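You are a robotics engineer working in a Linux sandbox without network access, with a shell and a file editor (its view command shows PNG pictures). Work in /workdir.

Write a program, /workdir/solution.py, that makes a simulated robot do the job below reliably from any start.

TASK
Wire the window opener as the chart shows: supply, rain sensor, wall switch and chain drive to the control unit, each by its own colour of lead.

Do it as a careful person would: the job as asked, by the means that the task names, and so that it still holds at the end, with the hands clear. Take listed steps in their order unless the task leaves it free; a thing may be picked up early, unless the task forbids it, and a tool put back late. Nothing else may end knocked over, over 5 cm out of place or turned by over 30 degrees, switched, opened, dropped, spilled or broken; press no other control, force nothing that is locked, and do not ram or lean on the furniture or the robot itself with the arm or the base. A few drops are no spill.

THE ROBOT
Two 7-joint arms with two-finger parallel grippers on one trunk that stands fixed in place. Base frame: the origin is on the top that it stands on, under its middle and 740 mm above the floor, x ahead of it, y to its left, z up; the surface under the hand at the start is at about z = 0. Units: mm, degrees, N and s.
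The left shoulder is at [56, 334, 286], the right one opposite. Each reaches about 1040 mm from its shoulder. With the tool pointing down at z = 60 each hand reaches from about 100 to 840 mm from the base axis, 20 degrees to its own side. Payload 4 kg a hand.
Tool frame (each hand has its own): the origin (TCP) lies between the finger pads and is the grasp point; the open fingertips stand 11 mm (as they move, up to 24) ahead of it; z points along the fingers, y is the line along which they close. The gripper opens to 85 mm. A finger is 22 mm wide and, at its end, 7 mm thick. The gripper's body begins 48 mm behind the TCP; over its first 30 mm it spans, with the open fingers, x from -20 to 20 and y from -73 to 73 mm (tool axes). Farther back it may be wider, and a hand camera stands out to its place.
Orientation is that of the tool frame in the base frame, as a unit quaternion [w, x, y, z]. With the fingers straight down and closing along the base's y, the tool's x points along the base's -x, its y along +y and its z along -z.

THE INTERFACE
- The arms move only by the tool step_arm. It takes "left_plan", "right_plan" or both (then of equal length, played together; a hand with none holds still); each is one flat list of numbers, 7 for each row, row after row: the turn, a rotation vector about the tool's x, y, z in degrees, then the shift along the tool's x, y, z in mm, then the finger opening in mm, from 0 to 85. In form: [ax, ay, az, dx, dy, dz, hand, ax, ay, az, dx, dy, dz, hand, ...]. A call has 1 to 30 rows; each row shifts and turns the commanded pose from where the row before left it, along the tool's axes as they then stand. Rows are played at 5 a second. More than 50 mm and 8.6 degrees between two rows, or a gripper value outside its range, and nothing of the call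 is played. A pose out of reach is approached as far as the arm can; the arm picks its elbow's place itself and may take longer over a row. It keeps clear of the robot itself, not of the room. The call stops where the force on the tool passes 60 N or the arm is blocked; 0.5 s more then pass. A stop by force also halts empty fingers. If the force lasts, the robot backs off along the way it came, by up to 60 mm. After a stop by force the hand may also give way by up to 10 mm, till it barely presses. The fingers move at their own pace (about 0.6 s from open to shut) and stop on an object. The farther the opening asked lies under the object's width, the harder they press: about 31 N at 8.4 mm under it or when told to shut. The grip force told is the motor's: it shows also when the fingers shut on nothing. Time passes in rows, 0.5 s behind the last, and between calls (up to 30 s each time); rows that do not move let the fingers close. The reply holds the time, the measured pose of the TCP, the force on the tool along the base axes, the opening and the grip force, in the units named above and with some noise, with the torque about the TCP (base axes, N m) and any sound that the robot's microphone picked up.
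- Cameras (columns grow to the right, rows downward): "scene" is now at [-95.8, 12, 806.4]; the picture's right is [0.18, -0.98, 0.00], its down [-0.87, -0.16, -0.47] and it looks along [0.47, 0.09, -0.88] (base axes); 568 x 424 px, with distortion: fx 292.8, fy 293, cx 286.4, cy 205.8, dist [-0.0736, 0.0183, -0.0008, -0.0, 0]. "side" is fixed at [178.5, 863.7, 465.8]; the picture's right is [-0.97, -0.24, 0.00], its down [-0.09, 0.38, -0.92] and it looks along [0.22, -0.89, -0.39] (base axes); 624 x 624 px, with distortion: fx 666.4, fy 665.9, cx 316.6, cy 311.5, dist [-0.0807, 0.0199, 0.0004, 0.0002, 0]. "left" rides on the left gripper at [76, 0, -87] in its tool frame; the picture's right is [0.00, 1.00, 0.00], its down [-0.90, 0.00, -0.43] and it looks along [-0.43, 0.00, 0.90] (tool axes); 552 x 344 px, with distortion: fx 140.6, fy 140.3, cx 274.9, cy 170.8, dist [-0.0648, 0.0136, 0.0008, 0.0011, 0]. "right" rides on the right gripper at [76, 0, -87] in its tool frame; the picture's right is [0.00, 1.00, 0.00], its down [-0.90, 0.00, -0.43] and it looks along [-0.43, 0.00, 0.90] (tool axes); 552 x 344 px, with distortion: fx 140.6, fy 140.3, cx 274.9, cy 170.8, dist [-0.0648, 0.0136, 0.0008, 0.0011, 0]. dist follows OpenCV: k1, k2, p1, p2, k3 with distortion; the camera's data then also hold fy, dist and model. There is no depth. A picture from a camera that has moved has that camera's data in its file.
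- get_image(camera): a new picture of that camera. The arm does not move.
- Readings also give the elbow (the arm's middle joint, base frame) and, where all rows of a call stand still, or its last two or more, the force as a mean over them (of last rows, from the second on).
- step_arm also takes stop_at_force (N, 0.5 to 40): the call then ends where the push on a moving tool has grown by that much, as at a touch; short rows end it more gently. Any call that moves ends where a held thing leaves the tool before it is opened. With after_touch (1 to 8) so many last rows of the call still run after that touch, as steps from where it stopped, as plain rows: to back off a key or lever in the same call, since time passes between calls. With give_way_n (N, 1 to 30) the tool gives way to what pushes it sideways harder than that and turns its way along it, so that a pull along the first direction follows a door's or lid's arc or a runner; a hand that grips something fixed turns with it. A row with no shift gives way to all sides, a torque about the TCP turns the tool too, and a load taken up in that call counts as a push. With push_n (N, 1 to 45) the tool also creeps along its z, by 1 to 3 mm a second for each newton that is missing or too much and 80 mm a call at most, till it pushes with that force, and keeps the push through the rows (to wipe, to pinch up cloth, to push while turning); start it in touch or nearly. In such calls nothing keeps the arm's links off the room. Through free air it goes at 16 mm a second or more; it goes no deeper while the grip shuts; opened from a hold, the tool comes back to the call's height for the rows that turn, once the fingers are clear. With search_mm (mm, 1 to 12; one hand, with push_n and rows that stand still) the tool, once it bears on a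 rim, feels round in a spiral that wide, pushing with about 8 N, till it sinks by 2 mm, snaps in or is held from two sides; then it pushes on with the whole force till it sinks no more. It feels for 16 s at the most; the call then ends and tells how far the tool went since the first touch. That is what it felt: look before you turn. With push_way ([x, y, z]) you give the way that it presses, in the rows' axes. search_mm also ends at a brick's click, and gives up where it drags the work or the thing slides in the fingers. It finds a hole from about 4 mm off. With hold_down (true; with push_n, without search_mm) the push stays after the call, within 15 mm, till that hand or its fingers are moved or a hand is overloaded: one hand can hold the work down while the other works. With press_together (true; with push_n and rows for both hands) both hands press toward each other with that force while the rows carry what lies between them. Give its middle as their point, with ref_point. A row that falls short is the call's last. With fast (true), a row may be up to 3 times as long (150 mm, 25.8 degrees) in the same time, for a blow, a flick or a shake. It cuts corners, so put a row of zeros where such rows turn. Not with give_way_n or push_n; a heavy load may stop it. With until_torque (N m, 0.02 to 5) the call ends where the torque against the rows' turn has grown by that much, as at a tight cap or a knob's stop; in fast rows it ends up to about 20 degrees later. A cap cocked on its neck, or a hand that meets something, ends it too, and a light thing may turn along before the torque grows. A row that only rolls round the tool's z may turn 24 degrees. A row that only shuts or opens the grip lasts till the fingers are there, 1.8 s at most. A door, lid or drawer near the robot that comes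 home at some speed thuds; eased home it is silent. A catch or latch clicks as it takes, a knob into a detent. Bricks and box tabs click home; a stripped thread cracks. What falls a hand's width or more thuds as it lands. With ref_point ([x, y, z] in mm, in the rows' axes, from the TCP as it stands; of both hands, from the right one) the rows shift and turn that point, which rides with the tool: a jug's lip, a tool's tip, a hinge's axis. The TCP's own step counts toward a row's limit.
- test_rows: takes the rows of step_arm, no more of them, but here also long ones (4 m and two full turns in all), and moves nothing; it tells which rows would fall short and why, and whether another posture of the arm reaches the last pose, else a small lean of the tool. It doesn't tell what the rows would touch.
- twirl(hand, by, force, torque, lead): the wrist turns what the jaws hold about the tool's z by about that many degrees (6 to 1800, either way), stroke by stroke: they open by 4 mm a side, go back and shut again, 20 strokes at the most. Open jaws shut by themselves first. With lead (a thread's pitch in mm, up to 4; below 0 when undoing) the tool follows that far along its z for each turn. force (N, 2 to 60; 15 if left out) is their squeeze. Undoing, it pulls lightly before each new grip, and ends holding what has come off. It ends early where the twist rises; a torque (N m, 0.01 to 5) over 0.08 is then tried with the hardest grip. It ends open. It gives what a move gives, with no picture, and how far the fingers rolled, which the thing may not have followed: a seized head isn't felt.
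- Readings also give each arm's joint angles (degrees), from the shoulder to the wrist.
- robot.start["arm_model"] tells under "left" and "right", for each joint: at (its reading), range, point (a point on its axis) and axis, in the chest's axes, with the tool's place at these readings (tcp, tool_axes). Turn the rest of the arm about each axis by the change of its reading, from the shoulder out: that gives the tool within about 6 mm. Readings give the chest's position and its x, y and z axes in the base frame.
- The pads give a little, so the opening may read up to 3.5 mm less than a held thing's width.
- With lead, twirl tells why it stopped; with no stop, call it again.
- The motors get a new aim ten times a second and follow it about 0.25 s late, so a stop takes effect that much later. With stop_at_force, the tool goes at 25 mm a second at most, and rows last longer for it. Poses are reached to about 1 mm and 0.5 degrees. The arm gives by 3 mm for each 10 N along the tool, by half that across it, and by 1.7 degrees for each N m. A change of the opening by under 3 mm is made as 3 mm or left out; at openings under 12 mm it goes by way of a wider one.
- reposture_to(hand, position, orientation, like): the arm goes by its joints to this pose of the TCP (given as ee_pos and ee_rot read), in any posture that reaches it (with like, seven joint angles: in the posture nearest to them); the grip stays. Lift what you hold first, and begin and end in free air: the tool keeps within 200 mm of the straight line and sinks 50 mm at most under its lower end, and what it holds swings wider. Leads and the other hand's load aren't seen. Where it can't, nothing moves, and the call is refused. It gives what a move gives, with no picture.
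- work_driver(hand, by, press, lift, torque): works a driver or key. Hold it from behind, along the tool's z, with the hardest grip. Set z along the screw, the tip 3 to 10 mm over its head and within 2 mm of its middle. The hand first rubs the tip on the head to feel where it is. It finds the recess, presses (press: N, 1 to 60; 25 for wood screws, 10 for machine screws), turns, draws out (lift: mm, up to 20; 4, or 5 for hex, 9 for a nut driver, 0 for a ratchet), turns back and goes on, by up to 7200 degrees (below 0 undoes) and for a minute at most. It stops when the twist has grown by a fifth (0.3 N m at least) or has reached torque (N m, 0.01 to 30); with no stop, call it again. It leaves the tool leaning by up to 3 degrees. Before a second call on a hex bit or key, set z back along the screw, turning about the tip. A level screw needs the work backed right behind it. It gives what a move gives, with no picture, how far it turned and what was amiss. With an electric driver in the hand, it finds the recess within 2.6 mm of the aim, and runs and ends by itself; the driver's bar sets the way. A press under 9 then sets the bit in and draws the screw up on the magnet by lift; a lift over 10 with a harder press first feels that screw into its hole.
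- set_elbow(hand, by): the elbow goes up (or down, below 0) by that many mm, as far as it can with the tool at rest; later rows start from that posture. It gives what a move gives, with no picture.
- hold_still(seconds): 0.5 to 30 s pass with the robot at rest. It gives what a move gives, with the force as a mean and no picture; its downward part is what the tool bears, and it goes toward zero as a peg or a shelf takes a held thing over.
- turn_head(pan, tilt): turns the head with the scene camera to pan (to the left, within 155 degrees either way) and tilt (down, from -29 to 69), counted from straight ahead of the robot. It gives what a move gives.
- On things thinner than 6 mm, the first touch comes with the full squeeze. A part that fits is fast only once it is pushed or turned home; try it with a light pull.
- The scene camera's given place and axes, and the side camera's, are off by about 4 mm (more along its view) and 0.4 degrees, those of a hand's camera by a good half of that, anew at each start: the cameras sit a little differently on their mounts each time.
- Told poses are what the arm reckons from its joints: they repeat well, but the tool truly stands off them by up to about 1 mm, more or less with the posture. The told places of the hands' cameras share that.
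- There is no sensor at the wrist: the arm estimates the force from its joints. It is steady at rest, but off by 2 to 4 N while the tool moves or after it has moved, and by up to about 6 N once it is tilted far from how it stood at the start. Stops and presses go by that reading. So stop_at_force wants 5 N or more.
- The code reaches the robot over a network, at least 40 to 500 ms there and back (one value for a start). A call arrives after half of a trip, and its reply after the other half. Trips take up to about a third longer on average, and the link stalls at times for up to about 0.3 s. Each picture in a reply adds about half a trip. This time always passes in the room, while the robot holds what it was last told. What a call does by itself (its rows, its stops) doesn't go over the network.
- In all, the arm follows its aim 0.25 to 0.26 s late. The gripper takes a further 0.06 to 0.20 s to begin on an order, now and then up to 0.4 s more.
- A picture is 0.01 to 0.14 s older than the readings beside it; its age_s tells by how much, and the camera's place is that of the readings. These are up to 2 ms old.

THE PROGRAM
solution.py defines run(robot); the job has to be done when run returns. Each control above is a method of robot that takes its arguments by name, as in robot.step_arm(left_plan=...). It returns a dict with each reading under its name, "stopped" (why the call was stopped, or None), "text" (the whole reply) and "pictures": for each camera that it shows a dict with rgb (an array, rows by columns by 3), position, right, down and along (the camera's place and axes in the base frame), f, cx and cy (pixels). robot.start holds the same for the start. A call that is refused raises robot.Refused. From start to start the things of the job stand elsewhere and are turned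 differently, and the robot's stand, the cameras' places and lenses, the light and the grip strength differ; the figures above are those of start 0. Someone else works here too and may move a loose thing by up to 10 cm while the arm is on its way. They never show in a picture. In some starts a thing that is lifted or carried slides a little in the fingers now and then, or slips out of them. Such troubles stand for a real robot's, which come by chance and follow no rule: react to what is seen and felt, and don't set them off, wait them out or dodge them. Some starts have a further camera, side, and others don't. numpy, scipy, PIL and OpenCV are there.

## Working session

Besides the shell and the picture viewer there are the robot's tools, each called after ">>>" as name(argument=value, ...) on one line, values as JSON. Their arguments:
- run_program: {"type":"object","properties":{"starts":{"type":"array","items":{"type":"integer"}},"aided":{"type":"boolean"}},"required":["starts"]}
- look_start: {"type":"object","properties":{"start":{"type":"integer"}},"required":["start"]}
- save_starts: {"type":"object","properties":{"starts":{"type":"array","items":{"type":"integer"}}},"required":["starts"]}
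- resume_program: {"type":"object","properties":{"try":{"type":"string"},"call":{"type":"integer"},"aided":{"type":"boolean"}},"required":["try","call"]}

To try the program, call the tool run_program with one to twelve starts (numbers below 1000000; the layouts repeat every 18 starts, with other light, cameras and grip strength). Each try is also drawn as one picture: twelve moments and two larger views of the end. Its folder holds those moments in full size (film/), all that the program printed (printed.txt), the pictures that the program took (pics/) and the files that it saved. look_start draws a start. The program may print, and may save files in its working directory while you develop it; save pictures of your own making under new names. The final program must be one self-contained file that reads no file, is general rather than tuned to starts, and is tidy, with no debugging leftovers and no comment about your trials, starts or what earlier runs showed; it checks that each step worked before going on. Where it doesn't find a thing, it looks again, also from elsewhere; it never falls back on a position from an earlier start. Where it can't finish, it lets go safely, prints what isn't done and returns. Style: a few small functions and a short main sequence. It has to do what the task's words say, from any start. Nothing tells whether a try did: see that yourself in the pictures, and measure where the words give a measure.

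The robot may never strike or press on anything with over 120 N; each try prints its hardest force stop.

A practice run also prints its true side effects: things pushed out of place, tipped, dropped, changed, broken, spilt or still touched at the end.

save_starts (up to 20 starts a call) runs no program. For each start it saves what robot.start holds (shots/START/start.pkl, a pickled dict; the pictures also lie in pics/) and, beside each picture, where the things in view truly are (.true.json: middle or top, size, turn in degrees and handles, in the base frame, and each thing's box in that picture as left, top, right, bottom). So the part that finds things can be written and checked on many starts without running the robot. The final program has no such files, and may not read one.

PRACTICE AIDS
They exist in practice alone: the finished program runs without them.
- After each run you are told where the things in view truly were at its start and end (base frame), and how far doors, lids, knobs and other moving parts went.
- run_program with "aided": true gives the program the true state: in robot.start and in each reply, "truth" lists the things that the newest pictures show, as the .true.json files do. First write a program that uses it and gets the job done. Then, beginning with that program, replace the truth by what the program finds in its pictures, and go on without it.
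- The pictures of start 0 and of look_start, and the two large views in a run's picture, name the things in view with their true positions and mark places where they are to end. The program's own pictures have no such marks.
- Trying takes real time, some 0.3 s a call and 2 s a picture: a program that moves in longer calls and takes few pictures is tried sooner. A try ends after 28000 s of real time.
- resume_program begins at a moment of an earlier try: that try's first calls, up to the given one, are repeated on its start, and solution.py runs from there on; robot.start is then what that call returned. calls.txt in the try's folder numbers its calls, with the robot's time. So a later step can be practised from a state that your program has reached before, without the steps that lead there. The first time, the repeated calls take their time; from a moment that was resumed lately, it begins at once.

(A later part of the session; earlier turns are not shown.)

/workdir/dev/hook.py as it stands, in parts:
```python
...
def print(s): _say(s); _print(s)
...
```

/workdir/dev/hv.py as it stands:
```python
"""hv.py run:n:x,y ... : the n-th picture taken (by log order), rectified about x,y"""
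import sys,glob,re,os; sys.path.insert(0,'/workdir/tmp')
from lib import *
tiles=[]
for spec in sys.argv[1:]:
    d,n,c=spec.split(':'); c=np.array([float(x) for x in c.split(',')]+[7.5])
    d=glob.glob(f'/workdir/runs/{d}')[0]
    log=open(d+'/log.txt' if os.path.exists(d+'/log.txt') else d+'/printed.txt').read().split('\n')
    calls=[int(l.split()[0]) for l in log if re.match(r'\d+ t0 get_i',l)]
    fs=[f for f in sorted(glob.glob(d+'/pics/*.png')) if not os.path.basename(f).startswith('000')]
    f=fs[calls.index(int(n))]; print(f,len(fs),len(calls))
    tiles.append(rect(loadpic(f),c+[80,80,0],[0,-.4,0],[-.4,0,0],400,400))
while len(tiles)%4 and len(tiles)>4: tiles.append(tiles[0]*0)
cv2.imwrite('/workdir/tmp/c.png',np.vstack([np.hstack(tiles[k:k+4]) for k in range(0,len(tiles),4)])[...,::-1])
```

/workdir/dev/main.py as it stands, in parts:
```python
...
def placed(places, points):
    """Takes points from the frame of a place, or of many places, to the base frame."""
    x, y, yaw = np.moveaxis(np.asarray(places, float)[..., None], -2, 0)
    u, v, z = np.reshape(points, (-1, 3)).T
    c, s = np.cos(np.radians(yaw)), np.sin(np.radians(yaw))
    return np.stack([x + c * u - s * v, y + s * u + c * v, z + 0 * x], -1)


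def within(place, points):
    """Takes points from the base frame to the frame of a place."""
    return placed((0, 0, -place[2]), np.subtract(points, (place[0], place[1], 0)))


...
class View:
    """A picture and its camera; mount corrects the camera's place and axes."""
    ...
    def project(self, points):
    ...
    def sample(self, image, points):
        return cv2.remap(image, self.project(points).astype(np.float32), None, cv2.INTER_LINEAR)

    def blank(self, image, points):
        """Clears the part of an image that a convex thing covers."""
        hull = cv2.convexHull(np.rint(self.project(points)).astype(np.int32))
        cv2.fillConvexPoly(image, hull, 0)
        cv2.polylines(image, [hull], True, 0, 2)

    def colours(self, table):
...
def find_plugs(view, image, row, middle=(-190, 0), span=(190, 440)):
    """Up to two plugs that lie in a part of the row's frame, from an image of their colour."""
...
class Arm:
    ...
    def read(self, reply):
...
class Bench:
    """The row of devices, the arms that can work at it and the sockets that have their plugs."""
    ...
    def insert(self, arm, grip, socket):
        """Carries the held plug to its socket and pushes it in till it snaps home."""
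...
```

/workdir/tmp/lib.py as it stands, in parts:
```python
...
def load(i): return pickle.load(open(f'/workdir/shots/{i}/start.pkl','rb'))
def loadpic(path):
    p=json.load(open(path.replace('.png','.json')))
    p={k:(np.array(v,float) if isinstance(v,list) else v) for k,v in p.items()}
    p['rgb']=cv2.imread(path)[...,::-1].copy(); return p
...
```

View /workdir/tmp/c.png

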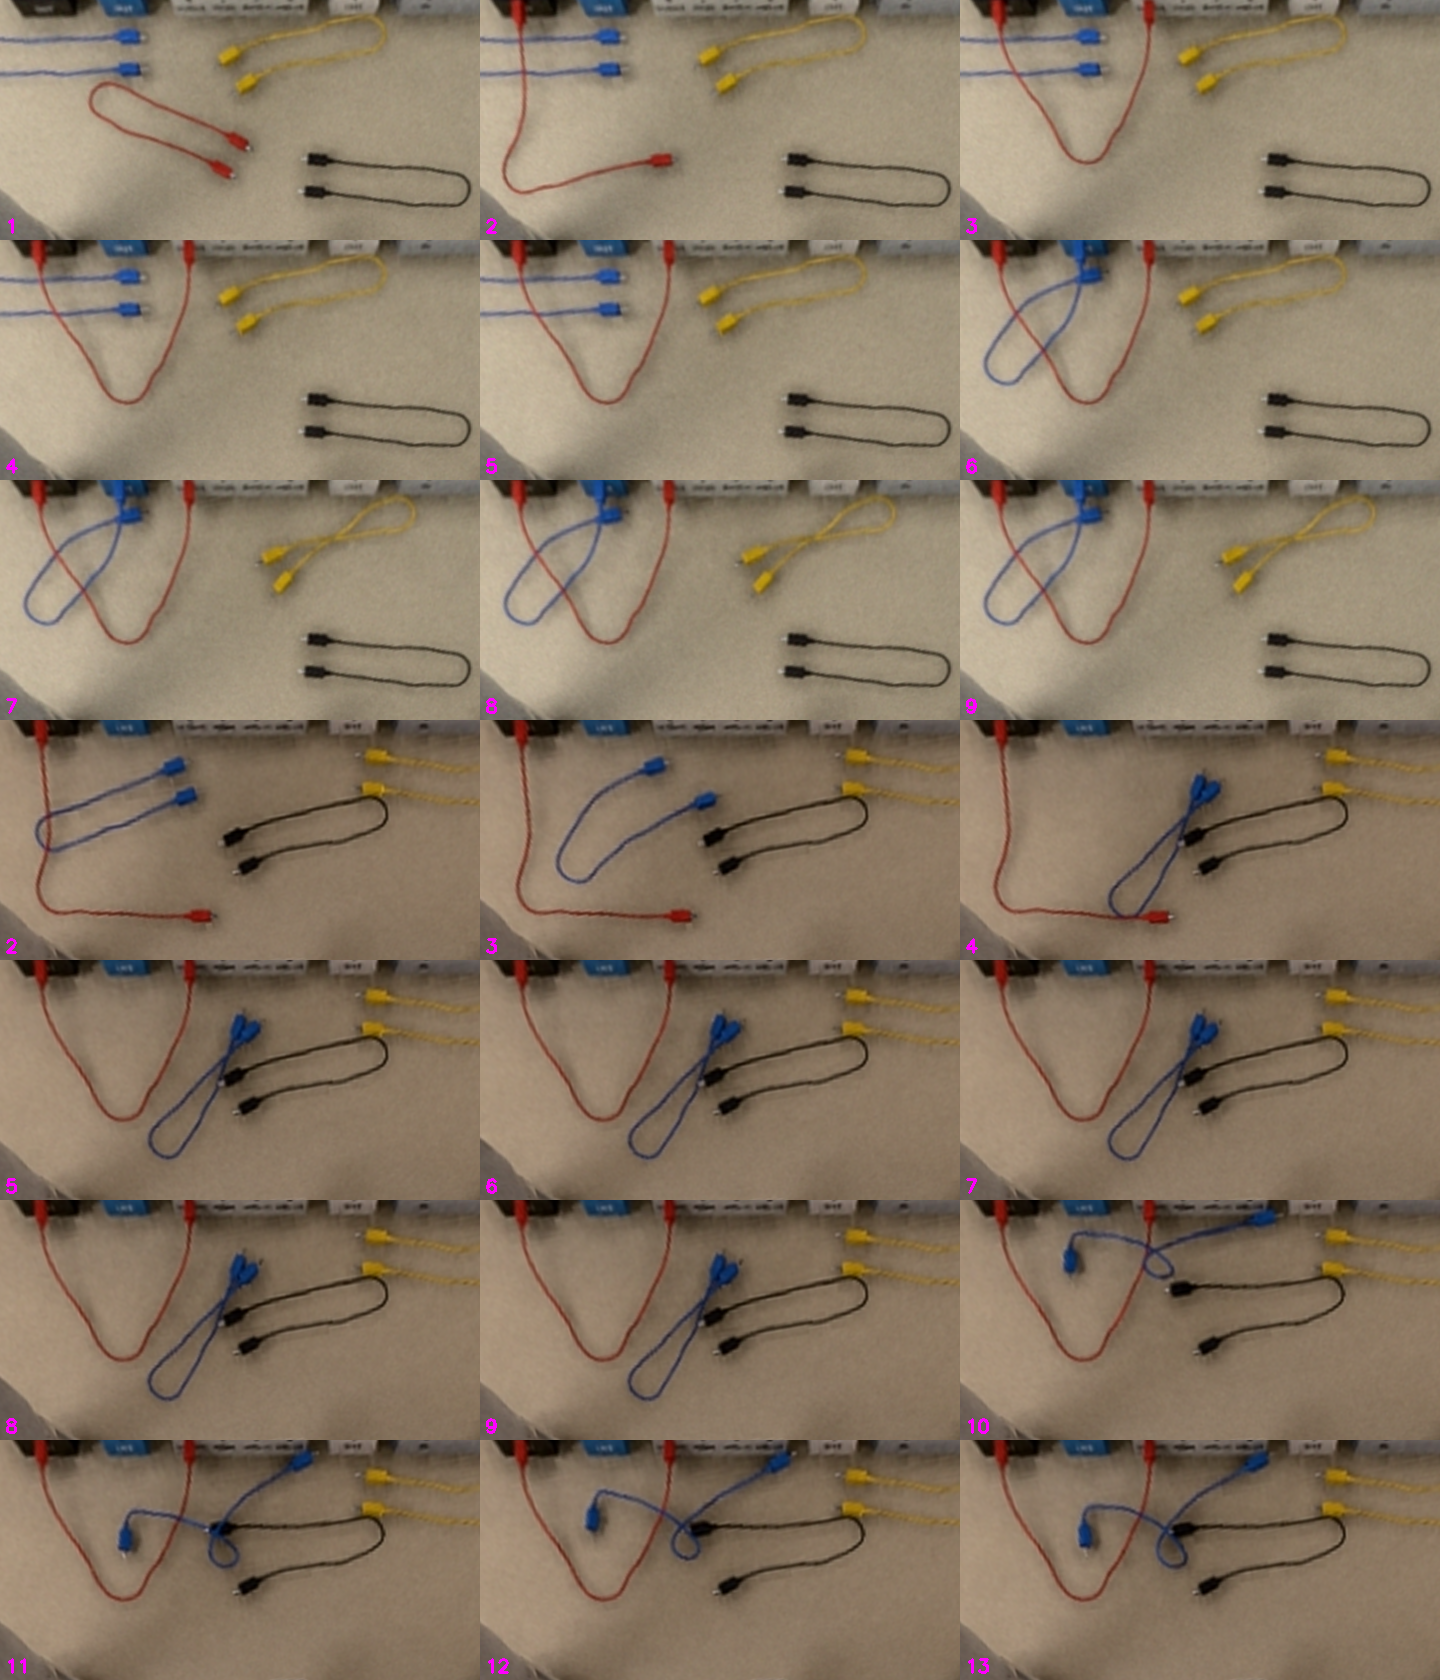

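```bash
cd /workdir/runs; sed -n '/^97 /,/^107 /p' 011_start0/log.txt | cut -c1-220 | tail -22; echo; grep -h -A1 "^# clutter" 011_start15/log.txt | cut -c1-140 | grep -v '^--' | paste - - | sed 's/# inspect.*-> //' | cut -c1-150; echo;  grep -h -A1 "^# clutter" 011_start14/log.txt | grep -v '^--' | paste - - | sed 's/# inspect.*-> //' | cut -c1-150;  sed -n '/^282 /,/^284 /p' 011_start14/log.txt | grep bla -A5 | cut -c1-200 | head -7
```

```text
# open_sockets () -> (rain sensor,RAIN,wall switch,SWITCH,chain drive,MOTOR)
# plan ((left,right),[-33.8 165.8 -86.6],rain sensor) -> (right,G(-8,180,r-16,t-12,o24,d25.0))
98 t188 step_ r n19 [403.8 205.2 132.3 93.7 -0. -12.4] F[1 -2 1] g23.9
99 t189 step_ r n1 [403.5 205.5 132.2 93.7 -0.1 -12.2] F[1 -2 0] g23.9
100 t0 get_i right
# find_plugs (.,.,[439.3 64.6 -0.1],[-33.8 165.8 -86.6],(130,130)) -> ()
101 t194 step_ r n19 [412.3 -478.2 430.6 -22.3 0. -0. ] F[1 0 0] g23.9 j[-30 10 -10 73 2 97 -1]
rain sensor: the plug is not where it was seen
102 t0 get_i scene red[423, 137, 38] red[424, 350, 38] blu[359, 228, 8] blu[407, 229, 8] yel[334, 60, 8] yel[375, 85, 8] bla[176, -41, 8] bla[223, -46, 8]
# find_plugs (.,.,[444. 70.5 -0.7]) -> ()
# find_plugs (.,.,[444. 70.5 -0.7]) -> ([-33.8 165.8 -86.6] q1.04,[-83.8 165. -90.3] q1.01)
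# find_plugs (.,.,[444. 70.5 -0.7]) -> ([-107.2 -8. 122.9] q1.15,[-65.8 18. 121.4] q1.16)
# find_plugs (.,.,[444. 70.5 -0.7]) -> ([-219.3 -116. 84.4] q1.14,[-267. -111. 83.7] q1.10)
# open_sockets () -> (rain sensor,RAIN,wall switch,SWITCH,chain drive,MOTOR)
# plan ((left,right),[-33.8 165.8 -86.6],rain sensor) -> (right,G(-16,180,r-16,t-12,o24,d25.0))
103 t199 step_ r n19 [405.5 206.1 134.8 93.4 -0.1 -12. ] F[1 0 1] g23.9
104 t200 step_ r n1 [404.8 206.2 134.3 93.5 0. -12. ] F[1 0 -1] g23.9
105 t0 get_i right
# find_plugs (.,.,[439.3 64.6 -0.1],[-33.8 165.8 -86.6],(130,130)) -> ()
106 t205 step_ r n19 [412.4 -478.5 429.4 -22.1 -0. -0.1] F[1 -1 -1] g23.9 j[-31 10 -10 73 2 97 -1]
rain sensor: the plug is not where it was seen
107 t0 get_i scene red[423, 137, 38] red[424, 350, 38] blu[359, 228, 8] blu[407, 229, 8] yel[334, 60, 8] yel[375, 85, 8] bla[176, -41, 8] bla[223, -46, 8]

# clutter 16:0/0 8:0/0 0:0/0 -4:0/0 -8:0/0 -16:0/0 -26:0/0 -38:0/0 -50:0/0	([-225. 65. -89.],.)
# clutter 16:0/0 8:0/0 0:0/0 -4:0/0 -8:0/0 -16:0/0 -26:0/0 -38:0/0 -50:0/0	([-93.5 83.2 -69.7],.)
# clutter 16:0/0 8:0/0 0:0/0 -4:0/0 -8:0/0 -16:0/0 -26:0/0 -38:0/0 -50:0/0	([-48.3 100. -70.2],.)
# clutter 16:0/0 8:0/0 0:0/0 -4:0/0 -8:1/0 -16:16/16 -26:16/16 -38:15/15 -50:0/0	([-274.5 67. -89.7],.)
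# clutter 16:18/18 8:21/20 0:23/21 -4:23/21 -8:22/21 -16:20/20 -26:17/17 -38:1/3 -50:0/0	([-76. -2. 76.3],.)
# clutter 16:18/18 8:22/21 0:24/22 -4:23/22 -8:23/22 -16:20/20 -26:17/17 -38:0/0 -50:0/0	([-75.8 -2. 74.8],.)
# clutter 16:19/19 8:19/19 0:21/20 -4:21/21 -8:22/21 -16:21/20 -26:18/18 -38:3/5 -50:0/0	([-95.5 4.5 117.1],.)
# clutter 16:18/17 8:21/20 0:23/22 -4:23/22 -8:23/22 -16:20/20 -26:17/17 -38:0/0 -50:0/0	([-78.3 0.3 73.3],.)
# clutter 16:19/20 8:21/20 0:22/22 -4:24/22 -8:24/23 -16:23/22 -26:19/19 -38:6/10 -50:0/0	([-95.8 4. 177.8],.)
# clutter 16:4/4 8:13/13 0:14/14 -4:14/14 -8:14/14 -16:11/11 -26:3/5 -38:16/16 -50:16/16	([-72.5 195.7 174.8],.)
# clutter 16:0/0 8:14/14 0:14/14 -4:14/14 -8:14/14 -16:6/6 -26:2/3 -38:16/16 -50:16/16	([-129.5 173.7 174. ],.)
# clutter 16:0/0 8:5/5 0:14/14 -4:14/14 -8:14/15 -16:8/9 -26:1/2 -38:16/16 -50:16/16	([-98.5 192.5 171.8],.)
# clutter 16:2/2 8:14/14 0:16/16 -4:16/16 -8:16/16 -16:13/13 -26:5/5 -38:16/16 -50:16/16	([-124.8 174.3 -179.2],.)
# clutter 16:0/0 8:7/7 0:8/8 -4:8/8 -8:8/8 -16:5/5 -26:2/2 -38:15/15 -50:15/15	([-99.5 193.2 178.5],.)
# clutter 16:3/3 8:12/12 0:12/12 -4:12/12 -8:12/12 -16:10/10 -26:4/7 -38:16/16 -50:16/16	([-97.5 154. 174.8],.)
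# clutter 16:17/16 8:16/14 0:1/1 -4:0/0 -8:0/0 -16:0/0 -26:0/0 -38:0/0 -50:0/0	([-114.2 29.8 99.2],.)
# clutter 16:0/0 8:0/0 0:0/0 -4:0/0 -8:0/0 -16:0/0 -26:0/0 -38:0/0 -50:0/0	([-57.5 3. -49.4],.)
# clutter 16:2/2 8:9/9 0:12/12 -4:12/12 -8:12/12 -16:10/10 -26:5/7 -38:0/0 -50:0/0	([-37.2 -200.7 83.7],.)
# clutter 16:6/6 8:5/6 0:15/15 -4:16/16 -8:17/16 -16:18/18 -26:20/20 -38:18/18 -50:16/16	([-48. -144.8 20.8],.)
# clutter 16:6/6 8:6/6 0:15/15 -4:16/16 -8:17/17 -16:19/18 -26:20/20 -38:18/18 -50:16/15	([-48.5 -144.7 20.1],.)
# clutter 16:0/0 8:6/6 0:6/6 -4:6/6 -8:6/6 -16:4/4 -26:0/0 -38:0/0 -50:0/0	([-93.5 -80.7 27.6],.)
# clutter 16:0/0 8:0/0 0:0/0 -4:0/0 -8:0/0 -16:0/0 -26:0/0 -38:0/0 -50:0/0	([-249.2 10.5 109. ],.)
# clutter 16:0/0 8:9/8 0:17/17 -4:18/18 -8:19/18 -16:20/19 -26:18/19 -38:13/17 -50:11/16	([-209.5 -75. 66.7],.)
# clutter 16:0/0 8:0/0 0:0/0 -4:0/0 -8:0/0 -16:0/0 -26:0/0 -38:0/0 -50:0/0	([-247. -23.7 104.5],.)

# clutter 16:0/0 8:0/0 0:0/0 -4:0/0 -8:0/0 -16:0/0 -26:0/0 -38:0/0 -50:0/0	([-159. 161. -77.],.)
# clutter 16:0/0 8:0/0 0:0/0 -4:0/0 -8:0/0 -16:0/0 -26:0/0 -38:0/0 -50:0/0	([-205.5 151.2 -77. ],.)
# clutter 16:0/0 8:0/0 0:0/0 -4:0/0 -8:0/0 -16:0/0 -26:0/0 -38:0/0 -50:0/0	([-36.5 167.2 -76.3],.)
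# clutter 16:0/0 8:0/0 0:0/0 -4:0/0 -8:0/0 -16:0/0 -26:0/0 -38:0/0 -50:0/0	([-131.5 169. -102.3],.)
# clutter 16:0/0 8:0/0 0:0/0 -4:0/0 -8:0/0 -16:0/0 -26:0/0 -38:0/0 -50:0/0	([-80.3 137. -38.6],.)
# clutter 16:16/16 8:17/17 0:18/17 -4:17/17 -8:17/17 -16:15/15 -26:7/8 -38:0/0 -50:0/0	([-31.5 -168.3 77.7],.)
# clutter 16:9/9 8:12/12 0:13/13 -4:13/13 -8:13/13 -16:10/10 -26:4/4 -38:0/0 -50:0/0	([-36.5 -201.5 80.6],.)
# clutter 16:0/0 8:0/0 0:1/1 -4:1/1 -8:1/2 -16:2/3 -26:16/11 -38:18/18 -50:17/17	([-101.7 -102. 84.5],.)
# clutter 16:0/0 8:5/5 0:6/6 -4:6/6 -8:6/6 -16:6/6 -26:0/0 -38:0/0 -50:0/0	([-70.2 -129.2 52.5],.)
# clutter 16:0/0 8:0/0 0:12/8 -4:16/16 -8:17/16 -16:18/18 -26:18/18 -38:15/16 -50:0/0	([-166.5 -39.3 93.3],.)
# clutter 16:0/0 8:0/0 0:1/1 -4:1/1 -8:1/1 -16:0/1 -26:16/16 -38:16/16 -50:16/16	([-213.8 -47.3 80.8],.)
282 t0 get_i scene red[425, 87, 38] red[425, 300, 38] blu[427, 39, 38] blu[427, 185, 38] yel[427, -9, 38] yel[427, -150, 38] bla[225, -31, 8] bla[425, -255, 38]
# find_plugs (.,.,[442.4 21.5 -0.7]) -> ()
# find_plugs (.,.,[442.4 21.5 -0.7]) -> ()
# find_plugs (.,.,[442.4 21.5 -0.7]) -> ()
# find_plugs (.,.,[442.4 21.5 -0.7]) -> ([-212.5 -48.8 85.1] q1.08,[7.2 -218.1 170.2] q0.85)
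# open_sockets () -> (MOTOR)
--
```

```bash
cd /workdir/dev; grep -n "get_i [lr]" ../runs/011_start0/log.txt | sed -n '13,18p' | tr '\n' ' '; grep "get_i [lr]" ../runs/011_start15/log.txt | sed -n '15,30p' | tr '\n' ' ';  grep "get_i [lr]" ../runs/011_start14/log.txt | sed -n '17,22p' | tr '\n' ' '
```

```text
66:56 t0 get_i left 102:79 t0 get_i right 136:100 t0 get_i right 149:105 t0 get_i right 162:110 t0 get_i left 209:144 t0 get_i right 101 t0 get_i left 118 t0 get_i right 144 t0 get_i left 156 t0 get_i left 171 t0 get_i left 183 t0 get_i left 186 t0 get_i left 189 t0 get_i left 192 t0 get_i left 197 t0 get_i right 200 t0 get_i right 203 t0 get_i right 207 t0 get_i left 222 t0 get_i left 242 t0 get_i right 260 t0 get_i right 147 t0 get_i left 171 t0 get_i left 187 t0 get_i left 207 t0 get_i right 233 t0 get_i right 260 t0 get_i right 
```

```bash
cd /workdir/dev; python3 hv.py 011_start0:100:405,229 011_start15:144:360,65 011_start15:222:360,65 011_start15:260:310,240 011_start14:171:408,-151 011_start14:260:273,-24 011_start14:233:370,-114 011_start14:187:404,-186 >/dev/null; python3 - <<'E'
import cv2,glob,numpy as np
c=cv2.imread('/workdir/tmp/c.png')
fs=sorted(glob.glob('/workdir/runs/011_start0/pics/*right.png'))
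import json
for f in fs:
    p=json.load(open(f[:-3]+'json'))
    if abs(p['position'][2]-203)<6 : print(f,p['position']); g=f
a=cv2.imread(sorted(f for f in fs if abs(json.load(open(f[:-3]+'json'))['position'][0]-404)<8 and json.load(open(f[:-3]+'json'))['position'][1]>200)[0])
a=cv2.resize(a,None,fx=2,fy=2)
out=np.zeros((800+688,1600,3),np.uint8); out[:800]=c; out[800:,:1104]=a
cv2.imwrite('/workdir/tmp/c.png',out)
E
```

```text
/workdir/runs/011_start0/pics/096_right.png [208.2, 217.1, 203.9]
/workdir/runs/011_start0/pics/121_right.png [397.6, 297.3, 200.6]
/workdir/runs/011_start0/pics/127_right.png [399.1, 298.1, 203.2]
```

View /workdir/tmp/c.png

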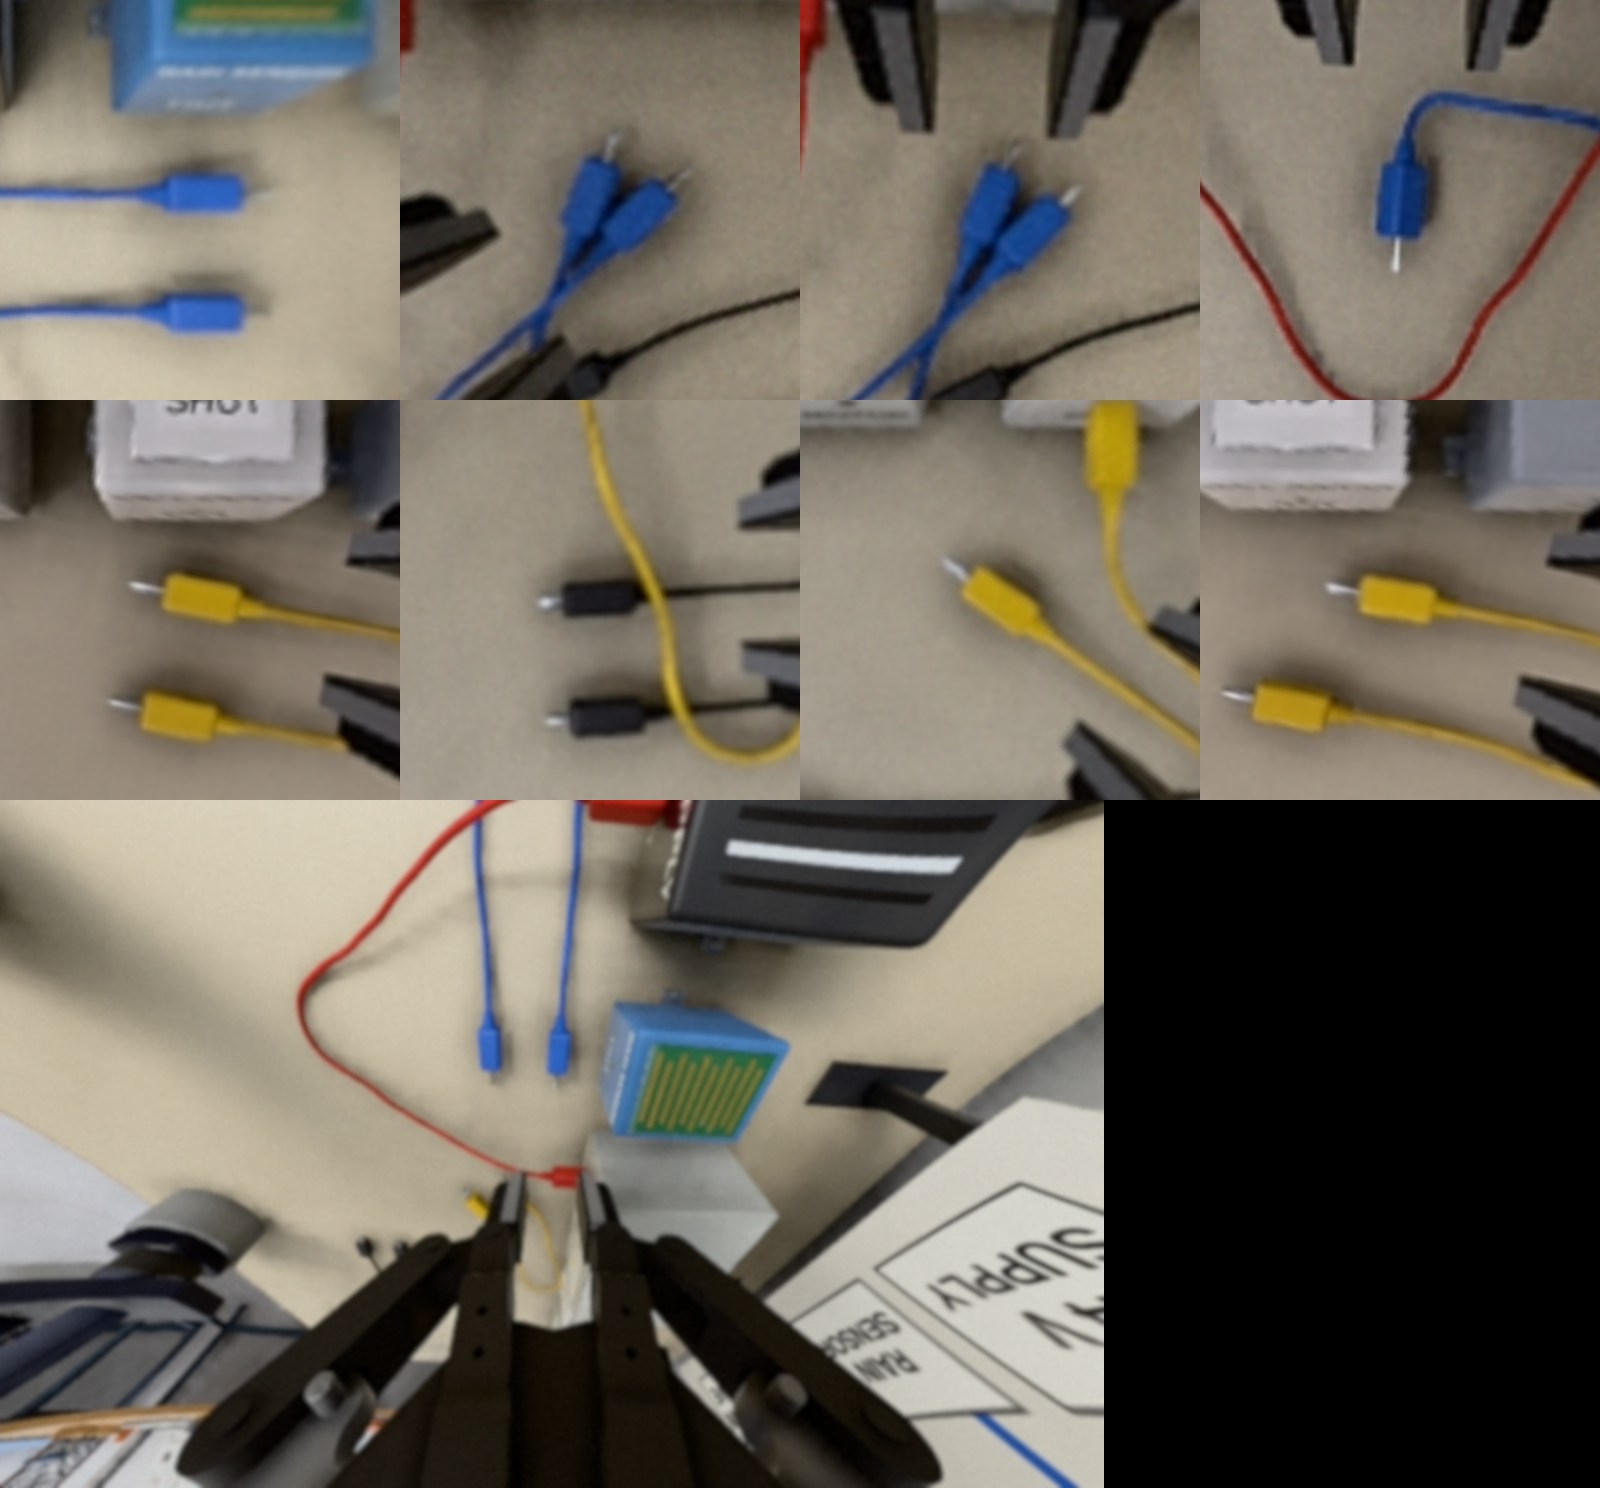

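```bash
cd /workdir/runs; sed -n '/^538 /,/^555 /p' 011_start0/log.txt | grep -v "^#" | cut -d' ' -f1,5- | cut -c1-150; echo; sed -n '/^67 /,/^77 /p' 011_start15/log.txt | grep -v "^#" | cut -d' ' -f1,5- | cut -c1-150; echo;  sed -n '/^157 /,/^165 /p' 011_start1/log.txt | grep -v "^#" | cut -d' ' -f1,5- | cut -c1-150; grep -B3 -A1 thud 011_start15/log.txt | cut -c1-170
```

```text
538 n1 [225.6 -51.7 30.1 99.4 -0.1 12. ] F[-1 -1 1] g23.6
539 n2 [225. -52.1 30.5 99.4 -0.1 12. ] F[-1 -1 1] g15.2 in[5.7 0.6 22.2]
540 n7 [225.3 -51.9 85. 99.4 -0.2 12. ] F[-1 0 -2] g15.2 in[5.6 0.3 21.6] stop_at_force
541 n19 [380.7 -204.7 85.1 0.1 0.2 11.8] F[-1 0 -2] g15.2 in[6. 0.4 21.8] stop_at_force
542 n3 [381.2 -205.5 61.7 -0.2 0. 12.1] F[1 0 -2] g15.2 in[5.3 0.5 22.3]
543 n2 [401.9 -205.6 61.3 -0.3 -0.2 11.9] F[1 -1 -1] g15.2 in[5.7 0.3 22. ]
544 n1 [401.6 -205.4 61.5 -0.2 -0.1 12.1] F[1 0 0] g15.2 in[5.9 0.5 22.2]
545 n19 [405.4 -205.5 60.2 -0. -0.2 11.6] F[0 -1 -1] g15.2 in[5.3 0.4 21.7] stop_at_force stopped in row 12 (right): force
546 n5 [410.7 -204.2 57.4 -0.3 -0.8 9.1] F[0 1 -2] g15.2 in[5.8 0.5 22.6] push_n,search_mm,push_way the right tool went since the first touch: [5.2, 1
547 n4 [410. -204.7 56.4 -0. 0. 11.4] F[-8 -2 0] g15.2 in[5.6 0.3 23. ]
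548 n4 [409.9 -204.7 56.3 0.2 -0.3 11.6] F[-17 -1 4] g14.8 in[5.6 0.2 22.9]
549 n4 [409.9 -204.6 56.3 0.1 -0.4 11.7] F[-24 0 4] g14.8 in[5.6 0.3 22.9]
550 n4 [410. -204.7 56.3 -0.1 0.1 11.6] F[-31 0 6] g14.8 in[5.5 0.3 22.9]
551 n4 [410.5 -205.1 55.4 0. 0.1 11.7] F[-36 0 8] g14.8 in[5.2 -0.1 21.9]
552 n4 [412.3 -205. 54.4 0.1 0.1 11.3] F[-38 2 8] g14.8 in[3.6 0.1 21.5]
553 n4 [423.6 -204.6 53.7 -0.1 0.1 12.7] F[-26 0 0] g14.8 in[-3.3 0.4 16.4] heard: snap
554 n5 [423.1 -204.5 53.3 -0.3 0.2 14. ] F[-3 -1 -10] g14.8 in[-3.1 0.5 16. ]
555 n2 [423.1 -204.5 53.3 -0.2 0.1 13.9] F[0 -1 -2] g23.9

67 n1 [402.7 346.2 56.6 179.8 -12.1 -11.9] F[-1 1 1] g15.1 in[-3.2 -0.2 20.1]
68 n19 [410.9 346.1 56.1 -179.9 -11.5 -11.4] F[-1 -1 1] g15.1 in[-4.1 -0. 20.7] stop_at_force stopped in row 19 (right): force
69 n4 [410.7 346.1 55.8 179.9 -12. -12. ] F[-6 -2 1] g15.1 in[-4.1 -0.1 20.5]
70 n4 [410.8 346.1 55.8 180. -12. -12. ] F[-11 -7 3] g15.1 in[-4. -0.1 20.5]
71 n4 [411.4 346.1 56. -179.9 -12. -11.7] F[-14 -7 3] g15.1 in[-3.5 -0.1 20.5]
72 n4 [412.4 346.4 56.1 -179.8 -11.9 -11.6] F[-17 -10 4] g15.1 in[-3.6 -0.4 20.6]
73 n4 [412.6 346.5 55.9 -179.9 -11.8 -11.9] F[-21 -12 5] g15.1 in[-3.3 -0.4 20.3]
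74 n4 [414.4 346.5 55.8 -179.8 -11.6 -11.8] F[-24 -13 5] g15.1 in[-3.5 -0.4 20.3]
75 n4 [416.7 346.3 55.9 -179.8 -12.1 -11.8] F[-26 -14 6] g15.1 in[-3.2 -0.4 20.3] heard: snap
76 n5 [416.4 346.2 55.6 -179.9 -12.6 -12.4] F[-13 -7 2] g15.1 in[-3.4 -0.4 20.2]
77 n2 [416.4 346.1 55.7 -179.9 -12.6 -12.4] F[-1 -2 1] g23.5

157 n23 [411. 139.1 57.1 0.2 -0.3 11.9] F[-3 0 0] g14.7 in[5.6 0. 21.7] stop_at_force stopped in row 23 (right): force
158 n4 [411. 139.1 57.1 0.1 0.1 11.8] F[-8 -2 0] g14.7 in[5.7 0.2 21.7]
159 n4 [411.4 139.5 57.3 -0.4 -0.1 11.5] F[-14 -3 1] g14.7 in[5.4 0.4 21.8]
160 n4 [411.7 139.6 57.3 -0. -0.3 11.8] F[-19 -4 3] g14.7 in[5.9 0.5 22. ]
161 n4 [412.3 139.6 57.5 -0. 0. 11.6] F[-24 -6 4] g14.7 in[5.4 0.6 22. ]
162 n4 [413. 139.4 57.3 -0. -0.3 11.6] F[-28 -9 6] g14.7 in[5.7 0.3 21.9]
163 n4 [416.4 139.4 57.5 0.3 0.2 11.8] F[-29 -10 8] g15.3 in[5.2 0.5 22. ] heard: snap
164 n5 [416.2 139.1 57.3 0.2 0.9 12.4] F[-10 -2 1] g14.7 in[5.2 0.5 21.9]
165 n2 [416.3 139.1 57.5 0.1 1. 12.6] F[-1 1 0] g23.7
110 t238 step_ l n14 [331.2 23.4 26.6 0.2 -0.1 11.8] F[0 0 4] g14.8 in[5.8 -1.6 20.2] stop_at_force
111 t240 step_ l n2 [331.2 23.5 26.6 0.3 -0.1 11.8] F[1 -1 1] g24.1
112 t242 step_ l n6 [331. 23.9 134.7 0.2 -0.3 11.8] F[1 0 -1] g24.1
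113 t246 step_ l n14 [413.6 476. 431.3 21.7 0.3 0.2] F[-1 0 -1] g23.5 j[103 -21 101 75 21 100 -19] heard: thud
114 t252 repos l n0 [412.5 477.6 430.1 22. 0.3 0.1] F[2 1 1] g23.5 j[-21 9 2 73 0 97 1]
```

```bash
cd /workdir/dev; cat > ds.py <<'E'
"""inspect pictures of practice runs, with the true plug middles where the run was aided"""
import sys,glob,re,os; sys.path.insert(0,'/workdir/tmp'); sys.path.insert(0,'/workdir/dev')
from lib import *
import main as M
def arr(s): return np.array([float(x) for x in s.split()])
def cases(*pats):
  for pat in pats:
    for d in sorted(glob.glob('/workdir/runs/'+pat)):
        L=open(d+'/log.txt').read().split('\n')
        fs=[f for f in sorted(glob.glob(d+'/pics/*.png')) if not os.path.basename(f).startswith('000')]
        k=-1; mounts={}; poses={}; last=None; sock=None; T=[]
        for i,l in enumerate(L):
            m=re.match(r'\d+ t\d+ \w+ ([lr]) n\d+ \[([^\]]*)\]',l)
            if m: poses[m[1]]=arr(m[2]); last=m[1]
            if l.startswith('# fit_s'): mounts[last]=arr(re.findall(r'\[([^\]]*)\]',l.split('->')[1])[1])
            if l.startswith('# open_s'): seated={s for s in M.SOCKETS if s.name not in l.split('->')[1].strip(' ()').split(',')}; sock=None
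            if l.startswith('# plan'): sock=[s for s in M.SOCKETS if '],'+s.name in l][0]
            m=re.match(r'(\d+) t0 get_i (\w+)',l)
            if m:
                k+=1
                if m[2]=='scene': T=[(c,np.array(eval(p),float)) for c,p in re.findall(r'(\w\w\w)(\[[^\]]*\])',l)]
                elif sock and '(130,130)' in L[i+1]:
                    a=re.findall(r'\[([^\]]*)\]',L[i+1]); row=arr(a[0])
                    yield dict(name=f'{d[14:]}:{m[1]}',view=M.View(loadpic(fs[k]),mounts[m[2][0]]),row=row,place=arr(a[1]),colour=sock.colour,seated=seated,poses=dict(poses),
                               truth=[M.within(row,p)[0] for c,p in T if c==sock.colour[:3] and p[2]<25])
def maps(c):
    class A: opening=24
    b=M.Bench.__new__(M.Bench); b.seated=c['seated']; b.hands=[]
    for p in c['poses'].values(): a=A(); a.pose=p; b.hands.append(a)
    return b.maps(c['view'],c['row'])
E
cat > t11.py <<'E'
from ds import *
np.set_printoptions(precision=0,suppress=True,linewidth=200)
E=[];Q=[]
for c in cases(*sys.argv[1:]):
    mp=maps(c); ps=M.find_plugs(c['view'],mp[c['colour']],c['row'],c['place'],(130,130))
    T=[t for t in c['truth'] if np.abs(t[:2]-c['place'][:2]).max()<120]
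    bad=False
    for t in T:
        e=min([np.linalg.norm(p.place[:2]-t[:2]) for p in ps],default=99); E.append(e); bad|=e>4.5
    for p in ps:
        e=min([np.linalg.norm(p.place[:2]-t[:2]) for t in c['truth']],default=99); bad|=e>8
        if e<4.5: Q.append(p.match)
    if bad: print(c['name'],c['colour'],*T,'|',*[f'{p.place}{p.match:.2f}' for p in ps])
E=np.array(E); print(len(E),np.median(E).round(2),np.percentile(E,80).round(2),(E>4.5).sum(),np.percentile(Q,[0,5,50,100]).round(2).tolist())
E
python3 - <<'E'
s=open('/workdir/dev/main.py').read()
a="""        hull = cv2.convexHull(np.rint(self.project(points)).astype(np.int32))
        cv2.fillConvexPoly(image, hull, 0)
        cv2.polylines(image, [hull], True, 0, 2)
"""
b="""        points = points[(points - self.picture['position']) @ self.picture['along'] > 10]
        if len(points):
            hull = cv2.convexHull(np.rint(self.project(points)).astype(np.int32))
            cv2.fillConvexPoly(image, hull, 0)
            cv2.polylines(image, [hull], True, 0, 2)
"""
assert a in s
open('/workdir/dev/main.py','w').write(s.replace(a,b))
E
python3 t11.py '010*' '011*' | cut -c1-170
```

```text
010_start14:78 red [-207.  151.    8.] | [-206.  152.  -78.]1.35 [-213.  182.  -79.]0.75
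010_start14:204 blue | [-19.  23.   4.]1.01
010_start14:247 blue | [-26.  23.  -1.]1.21
010_start14:349 blue | [-19.  24.   1.]1.24
010_start14:391 blue | [-20.  24.  -1.]1.28
010_start14:433 blue | [-22.  24.  -2.]1.30
010_start14:560 yellow [-134.  -24.    8.] [-127.  -10.   23.] | [-127.  -14.   88.]1.32 [-136.  -34.  117.]1.05
010_start8:80 red [-229.  152.    8.] | [-229.  153.  -91.]1.35 [-229.  183.  -90.]0.76
010_start8:182 yellow [-92. -72.   8.] [-115.  -57.    9.] | [-96. -75.  80.]1.25 [-115.  -58.  105.]1.34
010_start8:236 yellow [-102. -163.    8.] | [-104. -163.   -8.]1.32 [-172.  -43.  -94.]0.94
011_start0:79 red [-215.   90.    8.] | [-215.   89.  -84.]1.31 [-217.  119.  -81.]0.65
011_start0:184 blue [-32. 162.   8.] |
011_start0:213 blue [-32. 162.   8.] |
011_start0:243 blue [-32. 162.   8.] |
011_start0:272 blue [-32. 162.   8.] |
011_start0:302 blue [-32. 162.   8.] |
011_start0:331 blue [-32. 162.   8.] |
011_start0:361 blue [-32. 162.   8.] |
011_start0:390 blue [-32. 162.   8.] |
011_start0:420 blue [-32. 162.   8.] |
011_start0:449 blue [-32. 162.   8.] |
011_start0:479 blue [-32. 162.   8.] |
011_start1:74 red [-251.   32.    8.] | [-251.   33.  -86.]1.36 [-257.   79.  104.]0.67
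011_start14:80 red [-207.  151.    8.] | [-206.  152.  -77.]1.36 [-212.  181.  -78.]0.77
011_start15:118 red [-274.   67.    8.] | [-274.   67.  -90.]1.37 [-276.   97.  -92.]0.78
011_start15:144 blue [-79.   6.   8.] [-87. -14.   8.] | [-93.   3. 118.]1.21 [-76.  -2.  76.]1.02
011_start15:156 blue [-79.   6.   8.] [-87. -14.   8.] | [-92.   3. 117.]1.21 [-76.  -2.  73.]1.03
011_start15:171 blue [-78.   7.   8.] [-90. -11.   8.] | [-95.   4. 117.]1.18 [-78.  -1.  70.]0.99
011_start15:207 blue [-78.   7.   8.] [-89. -11.   8.] | [-95.   6. 119.]1.16 [-78.   0.  73.]1.04
011_start15:222 blue [-78.   7.   8.] [-89. -11.   8.] | [-97.   5. 176.]1.17 [ -84.   -9. -139.]1.01
011_start15:260 blue [-131.  174.   11.] | [-130.  174.  174.]1.34 [-116.   40. -108.]0.88
011_start15:276 blue [-100.  193.   11.] | [-98. 192. 172.]1.34 [-108.   53.   38.]0.82
011_start15:292 blue [-126.  175.   11.] | [-124.  174. -179.]1.33 [-115.   49.   34.]0.88
011_start15:308 blue [-101.  194.   11.] | [-99. 193. 178.]1.35 [-105.   57.   38.]0.83
011_start15:324 blue [-99. 155.  10.] | [-98. 154. 175.]1.33 [-124.   39. -141.]0.85
011_start15:497 black [-211.  -81.    8.] | [-210.  -75.   67.]1.03
011_start9:122 blue [-93.  11.   8.] [-116.  -11.   10.] | [-101.   12.   58.]1.19 [-110.   -8. -148.]0.90
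011_start9:215 yellow [-103.  -97.    8.] | [-104.  -99.   62.]1.34 [-109. -113.   58.]0.65
011_start9:295 black [-225. -250.    8.] | [-225. -250.  113.]1.30 [-215. -279.  126.]0.71
195 1.91 2.84 26 [0.83, 1.02, 1.25, 1.38]
```

```bash
cd /workdir/dev; cat > t12.py <<'E'
from ds import *
want=sys.argv[1:]; tiles=[]
for c in cases(*sorted({w.split(':')[0] for w in want})):
    if c['name'] not in want: continue
    mp=maps(c); v=c['view']; row=c['row']; k=.4; n=260
    u,w=np.meshgrid(np.arange(n),np.arange(n)); P=M.placed(row,np.stack([c['place'][0]+k*(n/2-w),c['place'][1]+k*(n/2-u),7.5+0*u],-1).reshape(-1,3)).reshape(n,n,3)
    a=v.sample(v.rgb,P).astype(np.uint8); b=np.dstack([(v.sample(mp[c['colour']],P)*255).astype(np.uint8)]*3).copy()
    for p in M.find_plugs(v,mp[c['colour']],row,c['place'],(130,130)):
        q=M.placed(p.place,[(-14,-7.5,0),(14,-7.5,0),(14,0,0),(24,0,0),(14,0,0),(14,7.5,0),(-14,7.5,0)])
        cv2.polylines(b,[np.c_[n/2-(q[:,1]-c['place'][1])/k,n/2-(q[:,0]-c['place'][0])/k].astype(np.int32)],True,(255,0,255),1)
    tiles.append(np.vstack([a,b]))
while len(tiles)%6 and len(tiles)>6: tiles.append(tiles[0]*0)
cv2.imwrite('/workdir/tmp/c.png',np.vstack([np.hstack(tiles[k:k+6]) for k in range(0,len(tiles),6)])[...,::-1])
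E
python3 t12.py 011_start15:144 011_start15:222 011_start9:122 011_start15:497 010_start8:182 010_start14:560 010_start8:166 011_start0:184 010_start14:78 011_start9:215 011_start9:278 010_start14:544
```

```text
(no output)
```

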